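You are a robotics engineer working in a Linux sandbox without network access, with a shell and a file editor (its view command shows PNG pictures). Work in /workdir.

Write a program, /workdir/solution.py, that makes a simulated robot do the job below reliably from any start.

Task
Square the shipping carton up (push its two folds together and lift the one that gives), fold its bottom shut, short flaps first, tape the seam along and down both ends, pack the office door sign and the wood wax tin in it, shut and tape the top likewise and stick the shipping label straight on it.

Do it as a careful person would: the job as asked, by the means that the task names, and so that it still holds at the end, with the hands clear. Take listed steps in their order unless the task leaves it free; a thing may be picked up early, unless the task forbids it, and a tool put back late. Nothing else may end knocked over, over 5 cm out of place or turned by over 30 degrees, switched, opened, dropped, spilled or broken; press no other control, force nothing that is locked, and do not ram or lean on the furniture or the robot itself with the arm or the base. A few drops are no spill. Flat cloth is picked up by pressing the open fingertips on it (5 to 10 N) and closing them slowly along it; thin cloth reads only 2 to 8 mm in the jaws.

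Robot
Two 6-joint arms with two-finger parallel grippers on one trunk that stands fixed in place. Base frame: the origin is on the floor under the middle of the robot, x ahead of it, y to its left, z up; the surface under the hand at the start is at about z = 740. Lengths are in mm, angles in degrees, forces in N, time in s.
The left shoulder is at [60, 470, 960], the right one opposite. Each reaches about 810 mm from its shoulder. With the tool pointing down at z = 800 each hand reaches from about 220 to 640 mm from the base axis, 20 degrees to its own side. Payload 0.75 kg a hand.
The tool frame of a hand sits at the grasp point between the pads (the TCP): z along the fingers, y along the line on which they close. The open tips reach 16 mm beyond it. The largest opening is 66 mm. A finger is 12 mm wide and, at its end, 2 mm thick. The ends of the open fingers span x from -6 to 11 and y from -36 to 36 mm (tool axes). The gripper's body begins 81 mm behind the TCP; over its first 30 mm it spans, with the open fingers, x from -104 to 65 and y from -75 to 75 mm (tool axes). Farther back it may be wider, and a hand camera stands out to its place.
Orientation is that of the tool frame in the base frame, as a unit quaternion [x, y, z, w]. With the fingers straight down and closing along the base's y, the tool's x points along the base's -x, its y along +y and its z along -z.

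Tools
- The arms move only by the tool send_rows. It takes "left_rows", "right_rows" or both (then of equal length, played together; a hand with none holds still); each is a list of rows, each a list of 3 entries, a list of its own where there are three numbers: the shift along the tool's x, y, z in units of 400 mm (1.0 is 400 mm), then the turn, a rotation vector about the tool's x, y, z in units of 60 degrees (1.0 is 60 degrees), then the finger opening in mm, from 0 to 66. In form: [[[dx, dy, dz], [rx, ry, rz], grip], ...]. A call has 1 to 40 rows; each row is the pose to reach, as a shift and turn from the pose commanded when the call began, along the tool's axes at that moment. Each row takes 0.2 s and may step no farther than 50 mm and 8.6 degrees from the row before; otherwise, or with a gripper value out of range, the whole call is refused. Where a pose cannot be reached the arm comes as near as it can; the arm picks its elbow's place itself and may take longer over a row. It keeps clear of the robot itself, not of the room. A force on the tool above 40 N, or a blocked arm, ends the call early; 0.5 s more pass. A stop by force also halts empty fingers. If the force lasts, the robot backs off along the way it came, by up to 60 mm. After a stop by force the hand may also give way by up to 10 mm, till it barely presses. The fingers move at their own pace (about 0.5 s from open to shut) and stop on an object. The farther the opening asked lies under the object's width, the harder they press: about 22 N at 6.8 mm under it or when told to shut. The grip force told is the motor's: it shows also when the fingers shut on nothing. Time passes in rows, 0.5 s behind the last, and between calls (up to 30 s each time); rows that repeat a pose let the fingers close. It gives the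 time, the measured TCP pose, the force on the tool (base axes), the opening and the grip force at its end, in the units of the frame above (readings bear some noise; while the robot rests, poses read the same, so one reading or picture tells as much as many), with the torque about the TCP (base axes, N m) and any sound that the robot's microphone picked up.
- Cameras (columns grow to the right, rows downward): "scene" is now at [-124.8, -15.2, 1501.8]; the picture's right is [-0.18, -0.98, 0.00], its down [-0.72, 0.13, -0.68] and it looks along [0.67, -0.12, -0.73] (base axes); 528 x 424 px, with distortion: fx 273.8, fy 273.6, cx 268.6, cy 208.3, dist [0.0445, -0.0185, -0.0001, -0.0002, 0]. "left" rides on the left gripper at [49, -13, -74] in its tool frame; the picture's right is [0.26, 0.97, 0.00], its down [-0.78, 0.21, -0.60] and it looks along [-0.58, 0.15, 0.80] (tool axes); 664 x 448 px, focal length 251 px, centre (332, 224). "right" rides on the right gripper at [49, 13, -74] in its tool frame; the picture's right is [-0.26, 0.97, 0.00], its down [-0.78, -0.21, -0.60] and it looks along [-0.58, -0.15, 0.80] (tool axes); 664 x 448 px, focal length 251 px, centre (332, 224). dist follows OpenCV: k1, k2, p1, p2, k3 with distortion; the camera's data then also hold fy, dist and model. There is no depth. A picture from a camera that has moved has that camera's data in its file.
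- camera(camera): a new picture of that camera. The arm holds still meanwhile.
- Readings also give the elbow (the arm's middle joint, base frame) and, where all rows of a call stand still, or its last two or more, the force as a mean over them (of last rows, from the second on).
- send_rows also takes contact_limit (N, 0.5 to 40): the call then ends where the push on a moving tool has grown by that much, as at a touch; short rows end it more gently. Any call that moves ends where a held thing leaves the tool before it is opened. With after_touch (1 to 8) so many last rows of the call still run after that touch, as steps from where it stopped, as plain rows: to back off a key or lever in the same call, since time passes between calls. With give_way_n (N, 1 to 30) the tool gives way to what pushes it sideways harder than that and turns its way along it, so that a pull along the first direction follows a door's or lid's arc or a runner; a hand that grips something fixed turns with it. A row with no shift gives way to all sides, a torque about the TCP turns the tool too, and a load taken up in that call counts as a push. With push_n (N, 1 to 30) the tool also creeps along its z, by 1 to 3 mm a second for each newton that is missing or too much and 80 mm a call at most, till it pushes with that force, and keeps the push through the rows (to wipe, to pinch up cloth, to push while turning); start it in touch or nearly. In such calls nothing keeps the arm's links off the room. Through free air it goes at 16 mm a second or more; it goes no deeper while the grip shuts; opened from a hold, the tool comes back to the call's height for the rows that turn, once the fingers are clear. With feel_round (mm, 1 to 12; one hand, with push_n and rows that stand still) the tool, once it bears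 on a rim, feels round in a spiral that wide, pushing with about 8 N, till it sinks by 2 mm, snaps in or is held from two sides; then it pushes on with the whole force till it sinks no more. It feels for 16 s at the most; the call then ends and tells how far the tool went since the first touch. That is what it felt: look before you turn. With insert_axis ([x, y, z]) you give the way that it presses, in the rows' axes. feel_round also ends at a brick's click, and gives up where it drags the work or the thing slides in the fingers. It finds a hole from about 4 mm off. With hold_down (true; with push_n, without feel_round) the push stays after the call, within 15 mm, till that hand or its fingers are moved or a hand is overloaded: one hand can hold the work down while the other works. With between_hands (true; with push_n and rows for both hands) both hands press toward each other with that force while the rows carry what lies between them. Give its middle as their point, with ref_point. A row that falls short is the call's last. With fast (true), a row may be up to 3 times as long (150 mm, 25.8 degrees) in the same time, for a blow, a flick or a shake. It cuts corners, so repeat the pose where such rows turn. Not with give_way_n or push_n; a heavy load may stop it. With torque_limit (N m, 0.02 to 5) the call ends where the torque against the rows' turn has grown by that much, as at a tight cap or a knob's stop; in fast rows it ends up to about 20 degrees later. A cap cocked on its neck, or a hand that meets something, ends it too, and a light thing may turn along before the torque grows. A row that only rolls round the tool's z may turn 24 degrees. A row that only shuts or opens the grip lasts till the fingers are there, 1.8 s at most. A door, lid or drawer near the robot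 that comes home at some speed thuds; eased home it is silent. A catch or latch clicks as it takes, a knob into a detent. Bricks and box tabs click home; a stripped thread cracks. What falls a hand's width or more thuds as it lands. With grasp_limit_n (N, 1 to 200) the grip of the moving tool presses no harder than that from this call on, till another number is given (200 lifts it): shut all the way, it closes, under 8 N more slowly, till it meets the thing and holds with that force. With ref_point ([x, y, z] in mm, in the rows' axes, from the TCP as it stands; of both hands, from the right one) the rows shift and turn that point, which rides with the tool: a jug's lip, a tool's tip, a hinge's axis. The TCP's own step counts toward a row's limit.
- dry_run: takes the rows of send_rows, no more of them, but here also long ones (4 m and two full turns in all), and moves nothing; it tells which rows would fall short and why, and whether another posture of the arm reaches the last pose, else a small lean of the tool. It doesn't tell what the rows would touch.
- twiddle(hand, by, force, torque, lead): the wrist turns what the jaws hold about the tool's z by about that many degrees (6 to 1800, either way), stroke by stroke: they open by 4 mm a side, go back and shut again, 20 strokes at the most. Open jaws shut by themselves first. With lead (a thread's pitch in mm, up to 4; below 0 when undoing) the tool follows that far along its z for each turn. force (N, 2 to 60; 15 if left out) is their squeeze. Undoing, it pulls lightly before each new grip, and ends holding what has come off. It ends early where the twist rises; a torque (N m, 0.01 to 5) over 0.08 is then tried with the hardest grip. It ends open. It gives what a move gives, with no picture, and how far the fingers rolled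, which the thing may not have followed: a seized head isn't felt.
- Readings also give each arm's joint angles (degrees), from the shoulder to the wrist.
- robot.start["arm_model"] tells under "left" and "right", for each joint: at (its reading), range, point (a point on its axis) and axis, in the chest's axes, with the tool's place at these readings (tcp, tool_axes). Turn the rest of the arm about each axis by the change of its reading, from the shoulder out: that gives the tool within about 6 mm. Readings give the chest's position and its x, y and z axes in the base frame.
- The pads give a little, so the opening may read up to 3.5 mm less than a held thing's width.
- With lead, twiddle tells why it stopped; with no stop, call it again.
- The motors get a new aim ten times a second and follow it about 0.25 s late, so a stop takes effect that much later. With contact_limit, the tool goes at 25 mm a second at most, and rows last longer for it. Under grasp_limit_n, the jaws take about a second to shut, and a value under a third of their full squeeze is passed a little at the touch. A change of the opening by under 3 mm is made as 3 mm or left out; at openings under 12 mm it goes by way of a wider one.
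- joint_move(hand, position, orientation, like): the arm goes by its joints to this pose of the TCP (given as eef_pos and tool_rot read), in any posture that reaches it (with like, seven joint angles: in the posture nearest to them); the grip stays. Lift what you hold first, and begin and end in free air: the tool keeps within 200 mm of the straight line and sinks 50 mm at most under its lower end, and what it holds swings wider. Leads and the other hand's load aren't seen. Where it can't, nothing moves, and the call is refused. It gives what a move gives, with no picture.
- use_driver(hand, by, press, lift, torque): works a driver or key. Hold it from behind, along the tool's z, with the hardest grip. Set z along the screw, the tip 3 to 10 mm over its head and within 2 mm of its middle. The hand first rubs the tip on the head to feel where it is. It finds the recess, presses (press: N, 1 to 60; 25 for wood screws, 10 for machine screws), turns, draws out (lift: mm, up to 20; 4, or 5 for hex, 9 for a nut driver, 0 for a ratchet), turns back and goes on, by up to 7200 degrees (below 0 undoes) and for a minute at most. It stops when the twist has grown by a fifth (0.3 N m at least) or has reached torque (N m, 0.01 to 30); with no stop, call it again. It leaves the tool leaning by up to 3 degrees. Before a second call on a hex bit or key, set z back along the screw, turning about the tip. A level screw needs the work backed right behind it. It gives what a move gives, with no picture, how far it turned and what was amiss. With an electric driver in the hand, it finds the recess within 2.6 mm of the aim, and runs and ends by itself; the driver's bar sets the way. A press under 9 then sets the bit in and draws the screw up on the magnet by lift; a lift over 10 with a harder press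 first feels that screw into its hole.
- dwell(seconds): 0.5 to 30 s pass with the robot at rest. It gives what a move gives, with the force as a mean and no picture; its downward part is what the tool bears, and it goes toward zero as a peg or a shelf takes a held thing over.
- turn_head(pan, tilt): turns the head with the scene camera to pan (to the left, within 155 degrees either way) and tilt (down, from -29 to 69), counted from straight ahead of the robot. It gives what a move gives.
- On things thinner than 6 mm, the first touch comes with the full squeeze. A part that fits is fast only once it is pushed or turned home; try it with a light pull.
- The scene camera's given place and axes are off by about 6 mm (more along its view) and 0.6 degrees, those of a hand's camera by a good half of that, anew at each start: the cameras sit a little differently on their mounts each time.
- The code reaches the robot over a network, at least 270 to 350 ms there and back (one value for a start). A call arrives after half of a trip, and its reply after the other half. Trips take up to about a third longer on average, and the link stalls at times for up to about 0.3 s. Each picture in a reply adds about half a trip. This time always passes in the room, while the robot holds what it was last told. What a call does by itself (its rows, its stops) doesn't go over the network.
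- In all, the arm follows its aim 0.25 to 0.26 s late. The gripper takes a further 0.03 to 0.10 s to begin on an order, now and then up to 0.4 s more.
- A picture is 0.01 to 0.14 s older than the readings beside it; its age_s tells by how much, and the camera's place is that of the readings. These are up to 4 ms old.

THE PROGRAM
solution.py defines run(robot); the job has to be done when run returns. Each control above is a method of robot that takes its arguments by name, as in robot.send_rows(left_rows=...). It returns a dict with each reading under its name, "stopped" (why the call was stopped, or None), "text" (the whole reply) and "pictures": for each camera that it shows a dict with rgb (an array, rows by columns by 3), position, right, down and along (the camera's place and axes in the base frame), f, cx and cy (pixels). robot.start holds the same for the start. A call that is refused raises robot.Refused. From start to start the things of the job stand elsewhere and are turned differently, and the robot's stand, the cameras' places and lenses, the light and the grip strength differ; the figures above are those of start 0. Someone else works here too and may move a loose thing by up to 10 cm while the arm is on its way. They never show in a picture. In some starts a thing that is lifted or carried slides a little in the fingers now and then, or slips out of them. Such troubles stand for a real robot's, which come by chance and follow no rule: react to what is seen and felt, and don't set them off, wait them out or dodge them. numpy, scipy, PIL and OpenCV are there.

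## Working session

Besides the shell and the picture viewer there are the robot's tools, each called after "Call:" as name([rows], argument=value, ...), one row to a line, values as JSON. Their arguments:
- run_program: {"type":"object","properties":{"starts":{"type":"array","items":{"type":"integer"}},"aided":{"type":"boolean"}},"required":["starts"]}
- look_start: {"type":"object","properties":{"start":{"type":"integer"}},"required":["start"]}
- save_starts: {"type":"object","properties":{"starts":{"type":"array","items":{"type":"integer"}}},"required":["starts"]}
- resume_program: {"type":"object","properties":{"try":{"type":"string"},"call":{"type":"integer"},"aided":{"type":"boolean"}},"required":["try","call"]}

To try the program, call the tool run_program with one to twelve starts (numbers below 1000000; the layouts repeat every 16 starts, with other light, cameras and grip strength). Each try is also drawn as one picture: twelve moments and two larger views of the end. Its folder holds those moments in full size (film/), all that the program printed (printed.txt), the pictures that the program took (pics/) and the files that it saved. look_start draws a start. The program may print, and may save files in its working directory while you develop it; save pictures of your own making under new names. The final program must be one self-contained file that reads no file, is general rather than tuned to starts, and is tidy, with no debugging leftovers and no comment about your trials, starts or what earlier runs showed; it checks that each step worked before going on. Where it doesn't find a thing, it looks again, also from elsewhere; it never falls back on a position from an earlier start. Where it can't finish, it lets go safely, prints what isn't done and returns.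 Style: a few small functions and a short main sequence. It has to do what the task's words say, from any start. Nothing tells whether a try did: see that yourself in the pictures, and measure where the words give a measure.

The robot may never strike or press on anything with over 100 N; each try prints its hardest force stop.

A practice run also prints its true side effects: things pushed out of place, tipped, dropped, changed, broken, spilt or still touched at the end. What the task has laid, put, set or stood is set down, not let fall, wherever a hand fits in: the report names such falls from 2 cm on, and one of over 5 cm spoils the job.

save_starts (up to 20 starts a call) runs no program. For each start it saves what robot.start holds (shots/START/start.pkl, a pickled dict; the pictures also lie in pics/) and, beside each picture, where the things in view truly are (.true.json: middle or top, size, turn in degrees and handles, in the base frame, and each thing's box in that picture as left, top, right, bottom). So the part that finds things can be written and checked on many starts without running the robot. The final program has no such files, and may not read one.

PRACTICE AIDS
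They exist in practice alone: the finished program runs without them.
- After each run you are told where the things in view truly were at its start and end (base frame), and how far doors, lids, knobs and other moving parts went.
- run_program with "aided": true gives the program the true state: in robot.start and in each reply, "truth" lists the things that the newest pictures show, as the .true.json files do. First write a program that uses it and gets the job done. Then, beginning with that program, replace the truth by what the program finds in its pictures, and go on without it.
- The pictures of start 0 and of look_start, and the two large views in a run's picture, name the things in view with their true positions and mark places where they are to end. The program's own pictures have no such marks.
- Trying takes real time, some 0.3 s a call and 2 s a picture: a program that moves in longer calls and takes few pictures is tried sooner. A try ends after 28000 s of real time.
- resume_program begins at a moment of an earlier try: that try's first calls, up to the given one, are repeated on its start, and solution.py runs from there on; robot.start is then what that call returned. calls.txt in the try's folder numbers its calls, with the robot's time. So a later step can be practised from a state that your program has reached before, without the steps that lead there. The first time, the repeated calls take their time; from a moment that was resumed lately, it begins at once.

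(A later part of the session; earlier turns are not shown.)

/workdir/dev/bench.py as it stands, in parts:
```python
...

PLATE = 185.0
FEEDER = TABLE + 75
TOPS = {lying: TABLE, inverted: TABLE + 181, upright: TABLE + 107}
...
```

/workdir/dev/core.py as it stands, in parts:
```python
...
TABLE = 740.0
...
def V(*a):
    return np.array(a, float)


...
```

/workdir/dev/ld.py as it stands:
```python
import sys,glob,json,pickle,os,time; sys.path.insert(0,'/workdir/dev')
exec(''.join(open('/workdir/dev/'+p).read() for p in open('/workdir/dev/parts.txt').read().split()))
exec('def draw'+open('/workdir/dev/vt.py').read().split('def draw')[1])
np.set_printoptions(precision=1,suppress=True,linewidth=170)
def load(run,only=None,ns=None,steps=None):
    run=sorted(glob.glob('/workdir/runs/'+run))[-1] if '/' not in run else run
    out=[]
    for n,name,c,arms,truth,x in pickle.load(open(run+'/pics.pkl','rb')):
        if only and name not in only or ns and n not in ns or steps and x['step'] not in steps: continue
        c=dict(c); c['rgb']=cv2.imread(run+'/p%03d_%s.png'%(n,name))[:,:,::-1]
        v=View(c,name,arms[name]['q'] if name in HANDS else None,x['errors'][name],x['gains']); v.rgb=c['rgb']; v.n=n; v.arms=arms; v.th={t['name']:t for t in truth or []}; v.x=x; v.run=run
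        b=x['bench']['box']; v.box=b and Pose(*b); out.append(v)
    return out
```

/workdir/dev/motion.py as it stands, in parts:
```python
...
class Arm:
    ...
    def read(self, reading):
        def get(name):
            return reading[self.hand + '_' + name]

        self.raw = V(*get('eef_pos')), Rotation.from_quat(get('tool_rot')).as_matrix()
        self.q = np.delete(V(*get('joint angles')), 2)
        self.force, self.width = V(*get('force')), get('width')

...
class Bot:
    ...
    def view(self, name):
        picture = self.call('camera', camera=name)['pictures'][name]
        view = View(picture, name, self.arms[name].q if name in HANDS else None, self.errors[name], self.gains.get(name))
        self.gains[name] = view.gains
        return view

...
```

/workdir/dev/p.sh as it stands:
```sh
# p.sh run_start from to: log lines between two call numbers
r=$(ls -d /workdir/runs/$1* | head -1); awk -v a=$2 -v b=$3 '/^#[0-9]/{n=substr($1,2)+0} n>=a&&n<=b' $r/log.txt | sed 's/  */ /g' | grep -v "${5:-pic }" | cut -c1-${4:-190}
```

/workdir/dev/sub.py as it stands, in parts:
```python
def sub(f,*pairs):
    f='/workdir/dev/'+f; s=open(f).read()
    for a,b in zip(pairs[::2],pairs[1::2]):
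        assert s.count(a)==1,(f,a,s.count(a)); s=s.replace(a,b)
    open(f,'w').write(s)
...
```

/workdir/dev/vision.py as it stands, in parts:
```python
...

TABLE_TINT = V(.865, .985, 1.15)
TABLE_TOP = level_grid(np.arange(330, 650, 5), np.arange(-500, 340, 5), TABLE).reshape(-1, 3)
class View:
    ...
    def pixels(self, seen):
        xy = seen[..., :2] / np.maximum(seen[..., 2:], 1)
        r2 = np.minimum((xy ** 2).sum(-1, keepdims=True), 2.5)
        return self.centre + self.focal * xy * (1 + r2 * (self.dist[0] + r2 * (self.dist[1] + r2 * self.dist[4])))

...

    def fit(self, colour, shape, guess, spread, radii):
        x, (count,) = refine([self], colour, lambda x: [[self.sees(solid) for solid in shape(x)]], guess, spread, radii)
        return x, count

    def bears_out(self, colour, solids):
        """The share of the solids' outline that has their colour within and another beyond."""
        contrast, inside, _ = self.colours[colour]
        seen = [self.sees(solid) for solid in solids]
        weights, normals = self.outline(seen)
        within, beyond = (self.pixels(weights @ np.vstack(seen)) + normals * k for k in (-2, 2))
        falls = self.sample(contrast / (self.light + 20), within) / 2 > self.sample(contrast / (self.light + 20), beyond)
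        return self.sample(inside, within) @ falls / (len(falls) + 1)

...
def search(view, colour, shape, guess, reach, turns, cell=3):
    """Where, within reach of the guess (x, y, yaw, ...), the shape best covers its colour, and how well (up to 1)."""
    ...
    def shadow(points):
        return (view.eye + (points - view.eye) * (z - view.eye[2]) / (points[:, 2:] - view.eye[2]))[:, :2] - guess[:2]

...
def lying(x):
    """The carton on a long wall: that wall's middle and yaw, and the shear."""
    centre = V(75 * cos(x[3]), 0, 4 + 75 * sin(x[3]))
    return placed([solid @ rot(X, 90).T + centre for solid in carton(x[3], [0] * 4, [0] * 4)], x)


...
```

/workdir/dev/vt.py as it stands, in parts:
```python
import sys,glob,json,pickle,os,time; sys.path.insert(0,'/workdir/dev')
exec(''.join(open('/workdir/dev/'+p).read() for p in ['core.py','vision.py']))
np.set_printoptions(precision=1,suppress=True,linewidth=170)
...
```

```bash
cd /workdir/dev; cat sub.py; python3 - <<'E'
from sub import sub,cut
sub('bench.py',"PLATE = 185.0\n","")
sub('vision.py',"TABLE_TINT = ","PLATE = 185.0\nTABLE_TINT = ")
sub('vision.py','''    def fit(self, colour''','''    def shadow(self, points, z):
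        """Where the lines of sight to these points meet a level plane."""
        return (self.eye + (points - self.eye) * (z - self.eye[2]) / (points[:, 2:] - self.eye[2]))[:, :2]

    def fit(self, colour''')
sub('vision.py','''        """The share of the solids' outline that has their colour within and another beyond."""''','''        """The share of the solids' outline, where the robot's own plate doesn't hide it, that is an edge of their colour."""''')
sub('vision.py','''        within, beyond = (self.pixels(weights @ np.vstack(seen)) + normals * k for k in (-2, 2))''','''        shown = self.shadow(weights @ np.vstack(solids), TABLE)[:, 0] > PLATE + 45
        within, beyond = ((self.pixels(weights @ np.vstack(seen)) + normals * k)[shown] for k in (-2, 2))''')
sub('vision.py','''        return (view.eye + (points - view.eye) * (z - view.eye[2]) / (points[:, 2:] - view.eye[2]))[:, :2] - guess[:2]''','''        return view.shadow(points, z) - guess[:2]''')
E
cat > a.py <<'E'
from ld import *
for run,n,xs in (('081_start2',92,[(318,-194,-93,2)]),('081_start2',113,[(310,-232,-92,74),(339,-253,-182,83)]),('081_start14',116,[(307,-165,-87,77),(331,-179,-177,86)])):
    v=load(run,['scene'],[n])[0]
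    for x in xs:
        print(v.bears_out('card',lying(V(*x))))
E
python3 a.py; cd ..; sh dev/p.sh 081_start3 140 172 200
```

```text
def sub(f,*pairs):
    f='/workdir/dev/'+f; s=open(f).read()
    for a,b in zip(pairs[::2],pairs[1::2]):
        assert s.count(a)==1,(f,a,s.count(a)); s=s.replace(a,b)
    open(f,'w').write(s)
def cut(f,a,b,new):
    f='/workdir/dev/'+f; s=open(f).read(); assert s.count(a)==1,(a,s.count(a)); i=s.index(a); j=s.index(b,i+1) if b else len(s)
    open(f,'w').write(s[:i]+new+s[j:])
0.9876543
0.9825002
0.7247325
0.94435763
0.73113394
#140 317s carry L[330 -11 964] e[0 0 -3] F[-4 6 0] w2 R[439 -196 959] e[0 -2 -8] F[5 0 0] w2 Bbf=-1 C[445 -60 866] y144 t90 ftf=1 lbf=1 lw=72
#141 326s carry L[223 -10 976] e[-5 -4 -2] F[-1 0 -2] w5 R[477 -164 971] e[-10 9 -7] F[-5 2 -2] w6 Bbf=-8 C[316 -18 880] y161 t92 fbf=-7 ftf=1 lbf=-1 lw=135 rbf=3
#142 331s carry L[273 -2 976] e[-5 -2 -2] F[-3 7 -2] w2 R[435 -182 964] e[0 -1 -14] F[5 3 -1] w2 Bbf=-2 C[387 -24 875] y154 t90 fbf=-2 ftf=1 lw=88
#143 333s carry L[273 -3 964] e[-5 -4 1] F[-1 -3 7] w2 R[435 -180 959] e[0 0 -4] F[2 1 7] w2 Bbf=-2 C[388 -25 866] y155 t90 fbf=-2 ftf=1 lw=88 rbf=1
#144 335s carry L[274 -3 964] e[-4 -4 1] F[0 -1 1] w41 R[435 -181 959] e[-1 0 -4] F[-1 -1 0] w40 Bbf=-2 C[388 -25 866] y155 t90 fbf=-2 ftf=1 lw=88 rbf=2
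#145 337s carry L[275 -2 1043] e[-4 -3 -3] F[-4 6 -2] w41 R[434 -181 1027] e[-1 -1 -19] F[1 0 -1] w40 Bbf=-2 C[388 -25 866] y155 t90 fbf=-2 ftf=1 lw=88 rbf=2
#146 342s carton L[246 356 1064] e[0 -2 -4] F[2 -2 1] w41 R[238 -479 1067] e[0 -1 -2] F[2 1 1] w40 Bbf=-2 C[388 -25 866] y155 t90 fbf=-2 rbf=2
#147 344s carton L[238 430 1068] e[-2 0 -2] F[0 -1 2] w41 R[229 -491 1068] e[-1 -1 -2] F[1 -1 2] w40 Bbf=-2 C[388 -25 866] y155 t90
 CARTON inverted 0.88 [353 -90 -25 85 -2 -2 -1 3] err [-2 4 0] Bbf=-2 C[388 -25 866] y155 t90
=== 5 spread its long bottom flaps #148 344s
 CARTON inverted 0.86 [355 -91 -25 88 -1 0 -2 0] err [0 3 0] Bbf=-2 C[388 -25 866] y155 t90
#150 352s spread_flaps L[302 198 1060] e[0 3 -8] F[-2 3 -1] w0 R[330 -197 1059] e[2 -6 -6] F[-4 -2 0] w0 Bbf=-2 C[388 -25 866] y155 t90 fbf=-2 ftf=1 lw=88 rbf=2
#151 357s spread_flaps L[363 -29 1052] e[1 2 -13] F[-1 5 -1] w0 R[346 -144 1057] e[0 -3 -8] F[-3 -2 -1] w0 Bbf=-2 C[388 -25 866] y155 t90 fbf=-2 ftf=1 lw=88 rbf=2
#152 358s spread_flaps L[365 -39 1053] e[1 2 -12] F[-1 5 -2] w0 R[346 -144 1057] e[0 -3 -8] F[-3 -2 -1] w0 Bbf=-2 C[388 -25 866] y155 t90 fbf=-2 ftf=1 lw=88 rbf=2
#154 360s spread_flaps L[365 -41 968] e[-5 0 -14] F[-3 6 -1] w0 R[341 -144 969] e[1 -2 -13] F[4 3 0] w0 Bbf=-2 C[389 -25 867] y154 t90 fbf=-1 ftf=1 lw=88 rbf=2
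#155 362s spread_flaps L[369 -41 973] e[0 -1 -9] F[-3 5 -1] w0 R[340 -142 975] e[0 0 -7] F[3 2 0] w0 Bbf=-2 C[389 -26 866] y154 t90 fbf=-1 ftf=1 lw=88 rbf=2
#156 366s spread_flaps L[381 -8 966] e[-23 -23 -10] F[0 -12 2] w0 R[315 -178 977] e[-4 11 0] F[6 10 0] w0 Bbf=-23 C[380 -23 867] y145 t90 fbf=-22 lw=99 rbf=2
#157 369s spread_flaps L[383 -25 1089] e[11 -2 -7] F[4 -5 3] w0 R[335 -154 1095] e[-3 5 -2] F[-5 -2 -5] w0 Bbf=-16 C[410 -32 964] y129 t80 fbf=-9 lw=92 rbf=-4
=== 6 fold the first short bottom flap #157 369s
#158 375s carton L[311 191 1080] e[0 -3 -8] F[1 -3 1] w0 R[249 -429 1074] e[0 2 -2] F[2 1 2] w0 Bbf=-11 Btf=1 C[484 -201 866] y79 t90 fbf=-8 lw=91
#159 380s carton L[246 419 1068] e[3 -2 -3] F[2 -1 1] w0 R[230 -488 1067] e[0 2 -3] F[2 0 1] w0 Bbf=-11 Btf=1 C[484 -201 866] y79 t90 fbf=-8 lw=91
#160 382s carton L[243 428 1067] e[3 -2 -3] F[2 -1 1] w0 R[230 -488 1067] e[0 2 -3] F[1 1 1] w0 Bbf=-11 Btf=1 C[484 -201 866] y79 t90 fbf=-8 lw=91
 CARTON inverted 0.41 [450 -152 -6 83 0 0 0 0] err [42 35 -85] Bbf=-11 Btf=1 C[484 -201 866] y79 t90 fbf=-8 lw=91
 CARTON inverted 0.68 [406 -184 -92 87 -9 0 -2 1] err [-2 3 9] Bbf=-11 Btf=1 C[484 -201 866] y79 t90 fbf=-8 lw=91
 CARTON inverted 0.83 [412 -186 -100 91 -12 0 -7 -2] err [4 1 1] Bbf=-11 Btf=1 C[484 -201 866] y79 t90 fbf=-8 lw=91
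#162 388s carry L[454 -47 1007] e[-22 38 -34] F[-5 7 -2] w56 R[345 -289 1034] e[-3 -1 -7] F[-3 -1 -2] w56 Bbf=-11 Btf=1 C[484 -201 866] y79 t90 fbf=-8 ftf=2 lw=91
#164 390s carry L[466 -67 951] e[-10 18 -16] F[1 -1 2] w56 R[347 -287 966] e[-1 1 -1] F[0 1 1] w56 Bbf=-11 Btf=1 C[484 -201 866] y79 t90 fbf=-8 ftf=2 lw=91
#165 391s carry L[467 -67 936] e[-9 18 -31] F[5 -7 0] w56 Bbf=-11 Btf=1 C[484 -201 866] y79 t90 fbf=-8 ftf=2 lw=91
#166 393s carry L[462 -70 942] e[-14 15 -25] F[-2 2 0] w3 R[347 -286 964] e[-1 2 -3] F[0 2 2] w2 Bbf=-11 Btf=1 C[482 -201 871] y80 t90 fbf=-8 ftf=1 lbf=-2 lw=90 rbf=-13
#167 399s carry L[297 -1 968] e[5 -11 -13] F[3 -7 1] w2 R[427 -201 973] e[5 -10 -8] F[-2 -4 -2] w2 Bbf=-11 Btf=1 C[406 -40 886] y143 t88 fbf=-8 ftf=1 lbf=3 lw=89
#168 400s carry L[296 2 951] e[4 -9 -12] F[2 -6 1] w2 R[427 -198 960] e[5 -7 -3] F[2 -1 1] w2 Bbf=-11 Btf=1 C[406 -37 870] y143 t88 fbf=-8 ftf=1 lbf=3 lw=89
#169 402s carry L[298 1 953] e[6 -9 -10] F[2 -5 0] w41 R[423 -191 958] e[0 -1 -5] F[-1 -1 1] w40 Bbf=-11 Btf=1 C[403 -37 866] y144 t90 fbf=-8 ftf=1 lbf=1 lw=89
#170 404s carry L[298 0 1044] e[6 -11 -2] F[-4 7 -2] w41 R[421 -190 1026] e[-1 0 -20] F[2 1 -1] w40 Bbf=-11 Btf=1 C[403 -37 866] y144 t90 fbf=-8 ftf=1 lbf=1 lw=89
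#171 408s carton L[241 430 1066] e[1 0 -4] F[1 -1 2] w41 R[229 -489 1068] e[-1 1 -2] F[3 1 2] w40 Bbf=-11 Btf=1 C[403 -37 866] y144 t90 lbf=1 lw=89
 CARTON inverted 0.83 [359 -96 -36 89 -11 1 -8 -1] err [2 3 0] Bbf=-11 Btf=1 C[403 -37 866] y144 t90 lbf=1 lw=89
```

```bash
cd /workdir; for r in runs/079_* runs/080_* runs/081_*; do echo $r; grep spread_flaps $r/log.txt | grep -v pic | sed 's/  */ /g' | python3 -c "
import sys,re
L=sys.stdin.read().splitlines()
# last two calls of each spreading
g=[];prev=-9
for l in L:
    n=int(l.split()[0][1:])
    if n-prev>3: g.append([])
    g[-1].append(l); prev=n
for x in g:
    a,b=x[-2],x[-1]
    F=re.findall(r'F\[(.*?)\]',a)
    f=lambda l:' '.join(re.findall(r'(?:[Bf][bt]f|lw)=-?\d+',l))+' '+re.search(r'C\[.*?\] y\S+',l).group(0)
    print('  ',a.split()[0],F,f(a),'|',f(b))
"; done
```

```text
runs/079_start0
   #193 ['1 -9 5', '6 9 2'] Bbf=-20 Btf=3 fbf=-22 ftf=-2 lw=93 C[380 -24 866] y138 | Bbf=-8 Btf=1 fbf=-8 ftf=-1 lw=92 C[389 -23 866] y137
   #363 ['-11 26 -1', '6 -22 -1'] lw=92 C[244 -45 792] y92 | lw=92 C[245 -45 793] y91
   #380 ['-9 24 -1', '4 -19 1'] lw=92 C[257 -44 792] y94 | Btf=-1 lw=92 C[273 -32 792] y89
runs/079_start10
   #192 ['-2 -7 4', '7 8 0'] Bbf=-21 Btf=2 fbf=-22 ftf=-2 lw=94 C[396 -37 866] y136 | Bbf=-8 Btf=1 fbf=-9 lw=92 C[404 -35 866] y135
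   #363 ['-8 24 -2', '3 -22 1'] ftf=1 lw=92 C[269 -26 792] y91 | ftf=1 lw=92 C[276 -22 792] y88
   #381 ['-9 23 -3', '3 -19 2'] ftf=1 lw=92 C[285 -20 792] y90 | ftf=1 lw=92 C[292 -17 792] y88
runs/079_start13
   #157 ['-3 -5 3', '6 8 2'] Bbf=-20 Btf=2 fbf=-21 lw=96 C[440 -34 866] y136 | Bbf=-7 Btf=1 fbf=-8 lw=91 C[442 -37 866] y136
runs/079_start15
   #146 ['1 -10 4', '6 8 1'] Bbf=-20 Btf=1 fbf=-21 lw=96 C[382 -36 866] y136 | Bbf=-7 Btf=1 fbf=-8 lw=93 C[387 -33 866] y136
   #318 ['-9 30 -1', '4 -25 0'] lw=92 C[252 -51 792] y90 | lw=92 C[257 -49 792] y88
   #336 ['-8 25 -1', '3 -21 0'] lw=92 C[267 -48 792] y90 | lw=92 C[272 -46 792] y89
runs/079_start8
   #181 ['-1 -9 5', '7 8 0'] Bbf=-20 Btf=2 fbf=-21 lw=92 C[391 -30 866] y138 | Bbf=-7 Btf=1 fbf=-8 lw=91 C[396 -27 866] y136
runs/080_start0
   #193 ['0 -10 0', '5 9 2'] Bbf=-20 Btf=2 fbf=-22 ftf=1 lw=98 C[366 -13 867] y146 | Bbf=-7 Btf=1 fbf=-8 ftf=1 lw=95 C[380 -17 866] y145
   #354 ['-8 5 3', '7 5 0'] Btf=-22 ftf=-20 lw=92 C[244 -42 792] y84 | Btf=-9 ftf=-7 lw=92 C[246 -37 792] y83
runs/080_start13
   #173 ['2 -10 3', '7 8 0'] Bbf=-20 Btf=2 fbf=-20 lw=97 C[438 -29 866] y143 | Bbf=-7 Btf=1 fbf=-8 lw=95 C[448 -29 866] y142
runs/080_start15
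   #145 ['1 -10 2', '6 8 1'] Bbf=-20 fbf=-20 lw=99 C[368 -22 866] y144 | Bbf=-7 fbf=-8 lw=96 C[378 -25 866] y144
   #307 ['-9 5 2', '7 4 -1'] Btf=-22 ftf=-19 lw=91 C[252 -50 792] y86 | Btf=-9 ftf=-7 lw=91 C[251 -49 792] y86
runs/080_start8
   #178 ['1 -9 3', '6 9 1'] Bbf=-20 Btf=2 fbf=-20 lw=97 C[382 -21 866] y144 | Bbf=-8 Btf=1 fbf=-8 lw=94 C[388 -21 866] y144
   #338 ['-9 4 2', '7 3 -1'] Btf=-23 ftf=-20 lw=92 C[267 -20 792] y85 | Btf=-9 ftf=-7 lw=92 C[269 -14 792] y83
runs/081_start1
   #156 ['0 -11 3', '6 9 2'] Bbf=-22 Btf=2 fbf=-22 lw=98 C[367 -24 866] y145 | Bbf=-8 Btf=1 fbf=-8 lw=96 C[374 -24 866] y144
   #318 ['-10 4 2', '7 5 0'] Btf=-25 ftf=-24 lw=92 C[244 -41 792] y86 | Btf=-10 ftf=-10 lw=92 C[245 -40 792] y85
runs/081_start13
   #155 ['1 -12 5', '7 9 0'] Bbf=-22 Btf=2 fbf=-21 lw=97 C[438 -25 866] y144 | Bbf=-8 Btf=1 fbf=-8 lw=94 C[445 -26 866] y145
runs/081_start14
runs/081_start2
runs/081_start3
   #156 ['0 -12 2', '6 10 0'] Bbf=-23 fbf=-22 lw=99 C[380 -23 867] y145 | Bbf=-16 fbf=-9 lw=92 C[410 -32 964] y129
runs/081_start5
   #156 ['0 -13 0', '6 10 -1'] Bbf=-21 fbf=-21 lw=98 C[383 -20 867] y144 | Bbf=-13 fbf=-8 lw=95 C[409 -26 966] y127
runs/081_start6
   #154 ['0 -10 4', '8 10 0'] Bbf=-21 Btf=2 fbf=-21 lw=97 C[435 -26 866] y143 | Bbf=-8 Btf=1 fbf=-8 lw=93 C[443 -24 866] y144
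runs/081_start7
   #150 ['0 -12 2', '5 9 2'] Bbf=-22 fbf=-21 lw=98 C[360 -22 866] y144 | Bbf=-8 fbf=-8 lw=95 C[370 -24 866] y143
   #313 ['-10 5 2', '6 3 0'] Btf=-24 ftf=-22 lw=92 C[239 -43 793] y86 | Btf=-10 ftf=-9 lw=92 C[241 -41 792] y85
```

```bash
cd /workdir; ls runs/081_start3/film runs/081_start5/film; sh dev/p.sh 081_start5 150 162 210; sh dev/p.sh 081_start6 148 185 200 "pic \|carton L\|back_off\|withdraw"
```

```text
runs/081_start3/film:
00_0s.png
01_84s.png
02_140s.png
03_182s.png
04_302s.png
05_388s.png
06_496s.png
07_565s.png
08_653s.png
09_720s.png
10_751s.png
11_812s.png

runs/081_start5/film:
00_0s.png
01_85s.png
02_171s.png
03_267s.png
04_371s.png
05_443s.png
06_540s.png
07_669s.png
08_739s.png
09_794s.png
10_926s.png
11_942s.png
#150 342s spread_flaps L[298 201 1058] e[-1 5 -9] F[-1 2 -2] w0 R[324 -191 1058] e[0 -3 -8] F[-4 -2 -2] w0 Bbf=-2 C[388 -19 866] y154 t90 fbf=-2 ftf=1 lw=89
#151 347s spread_flaps L[358 -24 1052] e[1 4 -13] F[-1 5 -2] w0 R[340 -140 1056] e[0 -2 -9] F[-5 -2 -2] w0 Bbf=-2 C[388 -19 866] y154 t90 fbf=-2 ftf=1 lw=89
#152 348s spread_flaps L[361 -34 1051] e[2 3 -14] F[-2 6 -2] w0 R[340 -140 1056] e[0 -2 -9] F[-5 -2 -2] w0 Bbf=-2 C[388 -19 866] y154 t90 fbf=-2 ftf=1 lw=89
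#154 350s spread_flaps L[362 -36 968] e[-3 1 -14] F[-3 7 -1] w0 R[334 -139 969] e[0 -1 -13] F[4 4 0] w0 Bbf=-2 C[388 -19 867] y154 t90 fbf=-2 ftf=1 lw=89
#155 351s spread_flaps L[363 -38 972] e[-1 -1 -10] F[-3 4 -1] w0 R[334 -141 974] e[0 -3 -8] F[1 1 -1] w0 Bbf=-2 C[390 -20 866] y153 t90 fbf=-2 ftf=1 lw=89
#156 356s spread_flaps L[377 -4 967] e[-22 -22 -10] F[0 -13 0] w0 R[312 -176 978] e[-1 9 1] F[6 10 -1] w0 Bbf=-21 C[383 -20 867] y144 t90 fbf=-21 lw=98
#157 359s spread_flaps L[376 -22 1088] e[9 -2 -9] F[3 -6 2] w0 R[328 -153 1093] e[-4 3 -3] F[-6 -2 -4] w0 Bbf=-13 C[409 -26 966] y127 t81 fbf=-8 lw=95 rbf=-4
=== 6 fold the first short bottom flap #157 359s
#158 364s carton L[308 191 1081] e[1 -4 -8] F[2 -3 2] w0 R[249 -428 1074] e[0 2 -3] F[3 1 2] w0 Bbf=-9 Btf=1 C[488 -200 866] y74 t90 fbf=-7 lw=90
#159 370s carton L[243 419 1070] e[1 -2 -1] F[1 -1 2] w0 R[231 -489 1068] e[1 1 -2] F[1 1 2] w0 Bbf=-9 C[488 -200 866] y74 t90 fbf=-7 lw=90
#160 371s carton L[240 429 1070] e[0 -1 0] F[2 -1 2] w0 R[231 -490 1068] e[1 0 -2] F[1 1 1] w0 Bbf=-9 C[488 -200 866] y74 t90 fbf=-7 lw=90
 CARTON inverted 0.30 [330 -144 -6 94 -4 0 -14 0] err [-84 34 -80] Bbf=-9 C[488 -200 866] y74 t90 fbf=-7 lw=90
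 CARTON inverted 0.45 [435 -168 13 62 -4 0 0 0] err [21 10 -61] Bbf=-9 C[488 -200 866] y74 t90 fbf=-7 lw=90
 CARTON inverted 0.85 [412 -181 -104 88 0 0 -3 -2] err [-2 -3 2] Bbf=-9 C[488 -200 866] y74 t90 fbf=-7 lw=90
#162 377s carry L[457 -47 1006] e[-24 39 -35] F[2 -2 1] w56 R[340 -279 1033] e[-2 -3 -8] F[-2 -2 -2] w56 Bbf=-9 Btf=1 C[488 -200 866] y74 t90 fbf=-7 ftf=1 lw=90
#148 350s spread_flaps L[321 207 1059] e[-1 5 -8] F[-2 3 -1] w0 R[349 -234 1058] e[-2 -3 -8] F[-3 -2 -2] w0 Bbf=-4 C[437 -26 866] y155 t90 fbf=-1 ftf=1 lw=89
#149 356s spread_flaps L[406 -22 1050] e[2 4 -15] F[-2 6 -1] w0 R[393 -147 1057] e[2 -2 -8] F[-4 -4 -2] w0 Bbf=-4 C[437 -26 866] y155 t90 fbf=-1 ftf=1 lw=89
#150 357s spread_flaps L[412 -42 1050] e[1 3 -15] F[-2 5 -1] w0 R[393 -147 1057] e[2 -2 -8] F[-6 -3 -1] w0 Bbf=-4 C[437 -26 866] y155 t90 fbf=-1 ftf=1 lw=89
#152 360s spread_flaps L[412 -43 968] e[-5 1 -14] F[-4 6 -1] w0 R[386 -147 966] e[0 -1 -16] F[6 4 1] w0 Bbf=-4 C[437 -26 866] y155 t90 fbf=-1 ftf=1 lw=89
#153 361s spread_flaps L[416 -45 976] e[0 0 -6] F[-3 7 -2] w0 R[388 -147 974] e[2 -1 -8] F[5 3 0] w0 Bbf=-4 C[437 -26 866] y155 t90 fbf=-1 ftf=1 lw=89
#154 365s spread_flaps L[433 -13 975] e[-20 -26 -2] F[0 -10 4] w0 R[362 -182 976] e[-3 11 -2] F[8 10 0] w0 Bbf=-21 Btf=2 C[435 -26 866] y143 t90 fbf=-21 lw=97
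#155 368s spread_flaps L[429 -29 1081] e[10 -2 -15] F[4 -6 3] w0 R[382 -160 1096] e[-1 3 0] F[-7 -3 -2] w0 Bbf=-8 Btf=1 C[443 -24 866] y144 t90 fbf=-8 lw=93
=== 6 fold the first short bottom flap #155 368s
 CARTON inverted 0.82 [401 -88 -36 93 -9 -2 -6 -1] err [3 -2 0] Bbf=-8 C[443 -24 866] y144 t90
#160 387s fold_short_flap L[298 71 1043] e[1 4 -11] F[-2 5 -2] w48 R[460 -244 1050] e[-1 -4 -11] F[-4 -1 -2] w0 Bbf=-8 Btf=1 C[443 -24 866] y144 t90 fbf=-8 lw=93
#161 390s fold_short_flap L[313 -21 1038] e[2 3 -12] F[-3 7 -3] w48 R[519 -182 1047] e[0 -4 -12] F[-7 -3 -2] w0 Bbf=-8 Btf=1 C[443 -24 866] y144 t90 fbf=-8 lw=93
#163 392s fold_short_flap L[312 -20 955] e[1 4 -10] F[-3 7 -2] w48 R[520 -179 981] e[0 -3 -10] F[-5 -3 -2] w0 Bbf=-8 Btf=1 C[443 -24 866] y144 t90 fbf=-8 lw=93
#164 393s fold_short_flap L[312 -23 961] e[2 0 -4] F[-3 7 -2] w48 R[522 -177 989] e[1 -1 -2] F[-7 -4 -2] w0 Bbf=-8 Btf=1 C[443 -24 866] y144 t90 fbf=-8 lw=93
#165 394s fold_short_flap L[311 -24 962] e[0 -1 -3] F[-1 3 -1] w48 Bbf=-8 Btf=1 C[443 -24 866] y144 t90 fbf=-8 lw=93
#166 396s fold_short_flap L[311 -25 961] e[0 -2 -4] F[3 -6 4] w2 Bbf=-8 Btf=1 C[448 -29 866] y144 t90 fbf=-8 lw=91
#167 403s fold_short_flap R[482 -147 902] e[6 2 20] F[2 -1 16] w0 Bbf=-10 Btf=-2 C[455 12 867] y172 t90 fbf=-8 ftf=1 lbf=6 lw=58
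 depth 35.15243166794187
#169 416s fold_short_flap R[482 -148 1055] e[1 4 -14] F[-1 0 -2] w0 Bbf=-6 C[460 9 868] y167 t91 fbf=-8 ftf=1 lbf=1 lw=67 rbf=-1
#170 418s fold_short_flap L[304 -28 963] e[-7 -4 -2] F[-1 1 0] w40 Bbf=-6 C[460 10 866] y166 t90 fbf=-8 ftf=1 lbf=1 lw=67 rbf=-1
#171 419s fold_short_flap L[307 -31 1053] e[-4 -7 -12] F[1 -3 1] w40 Bbf=-6 C[460 10 866] y166 t90 fbf=-8 ftf=1 lbf=1 lw=67 rbf=-1
*** TROUBLE the short flap does not go down
 CARTON inverted 0.79 [409 -56 -16 68 -3 3 -11 -1] err [-33 9 -2] Bbf=-6 C[460 10 866] y166 t90
#179 441s carry L[309 112 1038] e[0 4 -10] F[-2 4 -2] w56 R[427 -212 1038] e[-2 -4 -10] F[-3 -2 -1] w56 Bbf=-6 C[460 10 866] y166 t90 fbf=-8 ftf=1 lbf=1 lw=67 rbf=-1
#180 443s carry L[331 12 1030] e[2 2 -11] F[-3 7 -3] w56 R[489 -124 1030] e[0 -3 -11] F[-5 -4 -2] w56 Bbf=-6 C[460 10 866] y166 t90 fbf=-8 ftf=1 lbf=1 lw=67 rbf=-1
#182 445s carry L[331 12 962] e[2 2 -5] F[1 -1 2] w56 R[489 -124 957] e[1 -3 -10] F[-4 -5 -1] w56 Bbf=-6 C[460 10 866] y166 t90 fbf=-8 ftf=1 lbf=1 lw=67 rbf=-1
#183 446s carry L[329 11 960] e[0 2 -7] F[-2 4 -2] w56 R[489 -122 961] e[0 0 -6] F[1 0 1] w56 Bbf=-6 C[460 10 866] y166 t90 fbf=-8 ftf=1 lbf=1 lw=67 rbf=-1
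#184 448s carry L[330 11 960] e[1 2 -7] F[-2 7 -1] w3 R[488 -120 961] e[-1 2 -6] F[3 4 3] w2 Bbf=-6 Btf=-2 C[460 12 867] y166 t90 fbf=-8 ftf=1 lw=68
#185 457s carry L[277 3 965] e[-9 -7 -13] F[2 -9 0] w5 R[511 -177 976] e[-8 14 -2] F[-1 5 -1] w6 Bbf=-8 Btf=-2 C[374 -9 876] y156 t93 fbf=-9 ftf=1 lbf=-3 lw=135 rbf=4
```

```bash
cd /workdir; cat > dev/a.py <<'E'
import glob,re,numpy as np
for r in sorted(glob.glob('/workdir/runs/07[5-9]*')+glob.glob('/workdir/runs/08*')):
    try: L=[re.sub(' +',' ',l) for l in open(r+'/log.txt').read().splitlines() if ' pic ' not in l]
    except: continue
    step=None
    for i,l in enumerate(L):
        if l.startswith('==='): step=l.split()[1]
        if l.startswith(' depth') and step in('6','14'):
            a,b=L[i-2],L[i-1]
            f=lambda l:re.search(r'C\[.*?\] y\S+',l).group(0)+' '+' '.join(re.findall(r'(?:lw)=-?\d+',l))
            g=lambda l,h:re.search(h+r'\[.*?\] e\[.*?\] F\[.*?\]',l).group(0) if h+'[' in l else ''
            print(r[-11:].strip('s/'),step,f(L[i-3]),'|',f(a),'|',f(b),g(b,'R'),'d%.0f'%float(l.split()[1]))
E
python3 dev/a.py; sh dev/p.sh 081_start13 156 172 200
```

```text
075_start0 6 C[427 -48 860] y-160 lw=35 | C[426 -29 857] y-149 lw=26 | C[433 -30 856] y-150 lw=18 R[396 -118 912] e[-18 22 25] F[-11 -1 29] d25
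075_start11 6 C[418 -67 874] y-170 lw=27 | C[400 -57 872] y-162 lw=16 | C[396 -52 872] y-162 lw=19 R[411 -131 893] e[-4 6 6] F[-1 -1 5] d30
075_start13 6 C[478 -51 867] y-175 lw=36 | C[476 -53 866] y-170 lw=26 | C[469 -51 866] y-172 lw=32 R[492 -138 919] e[2 11 32] F[-2 1 27] d18
075_start15 6 C[428 -34 869] y-177 lw=38 | C[410 -50 866] y-168 lw=21 | C[397 -43 866] y-161 lw=23 R[411 -135 901] e[-4 9 15] F[-2 0 15] d34
075_start4 6 C[425 -20 860] y-155 lw=45 | C[424 -9 856] y-149 lw=32 | C[427 -12 857] y-148 lw=30 R[405 -119 918] e[-11 16 32] F[-10 -6 34] d20
075_start8 6 C[434 -59 870] y-167 lw=29 | C[418 -51 872] y-158 lw=16 | C[414 -45 864] y-155 lw=14 R[431 -128 909] e[-4 12 23] F[-4 -2 22] d27
077_start13 6 C[451 -32 866] y136 lw=94 | C[451 -32 867] y136 lw=91 | C[451 -30 867] y136 lw=43 R[470 -142 915] e[-5 19 29] F[-2 1 20] d22
077_start13 6 C[445 -27 866] y146 lw=89 | C[445 -28 867] y146 lw=89 | C[445 -27 866] y146 lw=40 R[478 -130 917] e[-6 19 30] F[-3 2 20] d20
078_start13 6 C[451 -36 867] y136 lw=89 | C[451 -37 867] y136 lw=89 | C[455 -39 867] y136 lw=90 R[467 -146 894] e[-8 15 8] F[-3 3 3] d44
079_start0 6 C[389 -23 866] y137 lw=92 | C[392 -26 867] y137 lw=91 | C[391 -27 868] y137 lw=89 R[392 -140 897] e[-10 12 16] F[-2 3 3] d43
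079_start10 6 C[404 -35 866] y135 lw=92 | C[406 -36 866] y135 lw=91 | C[406 -37 867] y135 lw=90 R[417 -142 896] e[-10 14 15] F[0 3 3] d43
079_start13 6 C[442 -37 866] y136 lw=91 | C[445 -39 866] y136 lw=90 | C[445 -39 867] y137 lw=89 R[455 -151 888] e[-8 12 6] F[-3 1 2] d51
079_start15 6 C[387 -33 866] y136 lw=93 | C[389 -37 867] y135 lw=91 | C[391 -38 868] y136 lw=89 R[392 -143 895] e[-11 10 14] F[-1 4 4] d45
079_start8 6 C[396 -27 866] y136 lw=91 | C[397 -28 867] y136 lw=90 | C[397 -29 867] y137 lw=90 R[407 -140 896] e[-12 13 15] F[-1 3 4] d43
080_start0 6 C[380 -17 866] y145 lw=95 | C[386 -22 866] y145 lw=91 | C[387 -24 866] y145 lw=89 R[402 -135 900] e[-11 12 18] F[-2 3 3] d40
080_start0 14 C[296 -130 792] y145 lw=92 | C[297 -129 792] y146 lw=92 | C[295 -130 792] y147 lw=92 R[402 -118 820] e[-11 12 12] F[-1 2 3] d45
080_start13 6 C[448 -29 866] y142 lw=95 | C[459 -39 867] y141 lw=91 | C[459 -40 866] y142 lw=90 R[480 -145 887] e[-6 12 6] F[-2 1 3] d52
080_start15 6 C[378 -25 866] y144 lw=96 | C[384 -31 866] y143 lw=91 | C[387 -28 867] y145 lw=88 R[400 -133 897] e[-12 12 15] F[-2 2 4] d43
080_start15 14 C[295 -156 792] y141 lw=91 | C[295 -155 793] y141 lw=91 | C[297 -155 793] y141 lw=91 R[406 -143 814] e[-9 11 7] F[-2 3 4] d51
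080_start8 6 C[388 -21 866] y144 lw=94 | C[391 -24 867] y144 lw=91 | C[393 -24 867] y145 lw=89 R[420 -135 890] e[-9 12 8] F[-2 2 4] d49
080_start8 14 C[300 -136 792] y141 lw=92 | C[300 -134 792] y142 lw=92 | C[298 -134 793] y142 lw=92 R[418 -132 814] e[-10 12 7] F[-1 3 4] d50
081_start1 6 C[374 -24 866] y144 lw=96 | C[380 -31 867] y143 lw=91 | C[382 -34 867] y143 lw=90 R[396 -137 898] e[-13 13 16] F[-2 3 3] d41
081_start1 14 C[288 -150 792] y141 lw=92 | C[291 -152 792] y142 lw=92 | C[291 -153 792] y143 lw=92 R[404 -143 816] e[-5 11 8] F[-1 2 3] d50
081_start13 6 C[447 -28 866] y147 lw=89 | C[451 -28 867] y148 lw=89 | C[451 -28 867] y148 lw=88 R[477 -136 891] e[-9 16 9] F[-2 2 3] d49
081_start3 6 C[403 -37 866] y144 lw=89 | C[405 -39 866] y144 lw=89 | C[413 3 867] y170 lw=61 R[438 -140 930] e[6 17 48] F[-2 0 33] d7
081_start3 6 C[395 -26 866] y146 lw=88 | C[395 -25 867] y147 lw=88 | C[394 -25 867] y147 lw=88 R[417 -131 892] e[-13 13 10] F[-2 1 3] d48
081_start5 6 C[404 -38 866] y140 lw=94 | C[407 -42 866] y139 lw=91 | C[407 -45 866] y140 lw=89 R[413 -154 897] e[-11 11 15] F[-3 4 4] d42
081_start6 6 C[443 -24 866] y144 lw=93 | C[448 -29 866] y144 lw=91 | C[455 12 867] y172 lw=58 R[482 -147 902] e[6 2 20] F[2 -1 16] d35
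081_start6 6 C[449 -24 866] y148 lw=88 | C[450 -22 866] y149 lw=88 | C[452 8 867] y169 lw=67 R[488 -138 919] e[7 6 37] F[4 3 27] d19
081_start7 6 C[370 -24 866] y143 lw=95 | C[375 -29 867] y142 lw=91 | C[373 -30 867] y143 lw=89 R[395 -138 897] e[-13 12 16] F[-2 3 4] d41
081_start7 14 C[283 -150 793] y142 lw=92 | C[285 -151 793] y143 lw=92 | C[283 -153 793] y143 lw=92 R[399 -144 815] e[-11 10 7] F[-2 2 3] d49
#156 356s spread_flaps L[435 -29 1080] e[6 -3 -16] F[3 -5 1] w0 R[394 -162 1097] e[0 1 0] F[-6 -3 -2] w0 Bbf=-8 Btf=1 C[445 -26 866] y145 t90 fbf=-8 lw=94
=== 6 fold the first short bottom flap #156 356s
#157 362s carton L[340 187 1079] e[0 -5 -9] F[2 -3 1] w0 R[263 -422 1075] e[1 2 -2] F[1 1 3] w0 Bbf=-8 Btf=1 C[445 -26 866] y145 t90 fbf=-8 lw=94
#158 368s carton L[248 409 1070] e[0 -2 -2] F[1 0 0] w0 R[229 -488 1067] e[-1 2 -3] F[1 0 1] w0 Bbf=-8 C[445 -26 866] y145 t90
#159 369s carton L[240 429 1069] e[0 -1 -1] F[1 -1 1] w0 R[229 -488 1067] e[-1 2 -3] F[1 0 1] w0 Bbf=-8 C[445 -26 866] y145 t90
 CARTON inverted 0.87 [410 -93 -35 94 -10 0 -7 0] err [10 -4 0] Bbf=-8 C[445 -26 866] y145 t90
#161 376s fold_short_flap L[304 66 1043] e[1 4 -11] F[-1 4 -2] w48 R[468 -248 1050] e[0 -5 -10] F[-4 -1 -2] w0 Bbf=-8 Btf=1 C[445 -26 866] y145 t90 fbf=-8 lw=94
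#162 378s fold_short_flap L[321 -26 1039] e[2 3 -11] F[-4 6 -2] w48 R[527 -184 1046] e[0 -2 -13] F[-6 -3 -3] w0 Bbf=-8 Btf=1 C[445 -26 866] y145 t90 fbf=-8 lw=94
#164 380s fold_short_flap L[320 -27 959] e[1 2 -6] F[1 0 1] w48 R[529 -184 980] e[0 -3 -10] F[-6 -4 -2] w0 Bbf=-8 Btf=1 C[445 -26 866] y145 t90 fbf=-8 lw=94
#165 381s fold_short_flap L[320 -28 959] e[1 1 -6] F[-1 1 0] w48 R[530 -180 988] e[0 0 -3] F[-6 -2 -2] w0 Bbf=-8 Btf=1 C[445 -26 866] y145 t90 fbf=-8 lw=94
#166 382s fold_short_flap L[319 -29 963] e[0 0 -2] F[-3 6 -2] w48 Bbf=-8 Btf=1 C[445 -26 866] y145 t90 fbf=-8 lw=94
#167 384s fold_short_flap L[319 -30 963] e[0 0 -2] F[2 -2 1] w2 Bbf=-8 Btf=1 C[454 -34 867] y144 t90 fbf=-8 lw=91 rbf=-2
#168 391s fold_short_flap R[497 -148 925] e[1 3 8] F[2 0 -2] w0 STOP row 29 (right hand): the force on the tool passed its limit Bbf=-17 Btf=2 C[460 0 867] y166 t90 fbf=-8 lbf=20 lw=67
*** TROUBLE stopped in row 29 (right hand): the force on the tool passed its limit at 40 N (the readings are from after the stop); the commanded pose is now the measured one
#169 393s back_off L[306 -33 965] e[-3 -3 13] F[-2 3 -1] w30 Bbf=-9 Btf=1 C[445 5 866] y165 t90 fbf=-8 lbf=9 lw=68
#170 395s back_off L[309 -35 1032] e[3 -3 2] F[4 -8 2] w30 Bbf=-9 Btf=1 C[443 6 866] y165 t90 fbf=-8 lbf=8 lw=68 rbf=1
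#171 397s back_off R[495 -144 930] e[-1 7 13] F[-1 -1 -1] w30 Bbf=-9 Btf=1 C[438 1 867] y161 t90 fbf=-8 lbf=8 lw=72 rbf=1
#172 400s back_off R[487 -141 1052] e[-4 4 22] F[-4 -5 -3] w30 Bbf=-9 Btf=1 C[437 2 866] y161 t90 fbf=-8 lbf=8 lw=72 rbf=1
```

```bash
cd /workdir; ls runs/080_start0 | grep -v "^p[0-9]"; ls -t dev/old | head -8; for f in $(ls -t dev/old/job* | head -2); do echo $f; grep -A32 "^def fold_short_flap" $f | grep -n "other, grasp\|def at\|tip = \|return reaching(hand\|arc = \| in ((\|arc + "; done; grep -n "FRICTION" -B1 -A12 dev/core.py | sed -n 1,60p
```

```text
calls.txt
film
film.png
log.txt
pics
pics.pkl
printed.txt
solution.py
states.pkl
dbg.py
job.py
vision.py
motion.py
core.py
dev/old/job.py
3:    def at(u, z, lean=0, push=0):
7:    arc = [(112 - 53 * sin(a) + 7 * cos(a), 53 * cos(a) + 4 * sin(a), 12 - a / 6) for a in (0, 30, 45, 60, 75)]
11:    bot.move(**together(*[at(*p) for p in arc + [(74, -10), (76, -30), (83, -43, -3, 4)]]), step=8)
21:    for st in (((-20, 2), (0, 4)), ((20, 6),), ((40, 6),), ((60, 6),), ((80, 4), (102, 0))):
123-REACH = 602.0
124:FRICTION = 2.5
125-STIFFNESS = V(1.5, 4.5, 3.5, 1.0, 2.5, 0.2)
126-LOW, HIGH = V(-170, -100, 20, -172, -102, -172), V(170, 68.5, 170, 172, 123, 172)
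127-
128-
129-def links(hand, q):
130-    """Elbow, wrist, TCP and tool axes at the joint angles q."""
131-    s = MIRROR[hand]
132-    waist = rot(Z, s * q[0])
133-    elbow = SHOULDER[hand] + waist @ rot(Y, q[1]) @ V(60, 0, 300)
134-    R = waist @ rot(Y, q[1] + q[2] - 90)
135-    wrist = elbow + 300 * R[:, 0]
136-    R = R @ rot(X, s * q[3]) @ rot(Y, q[4]) @ rot(X, s * q[5])
```

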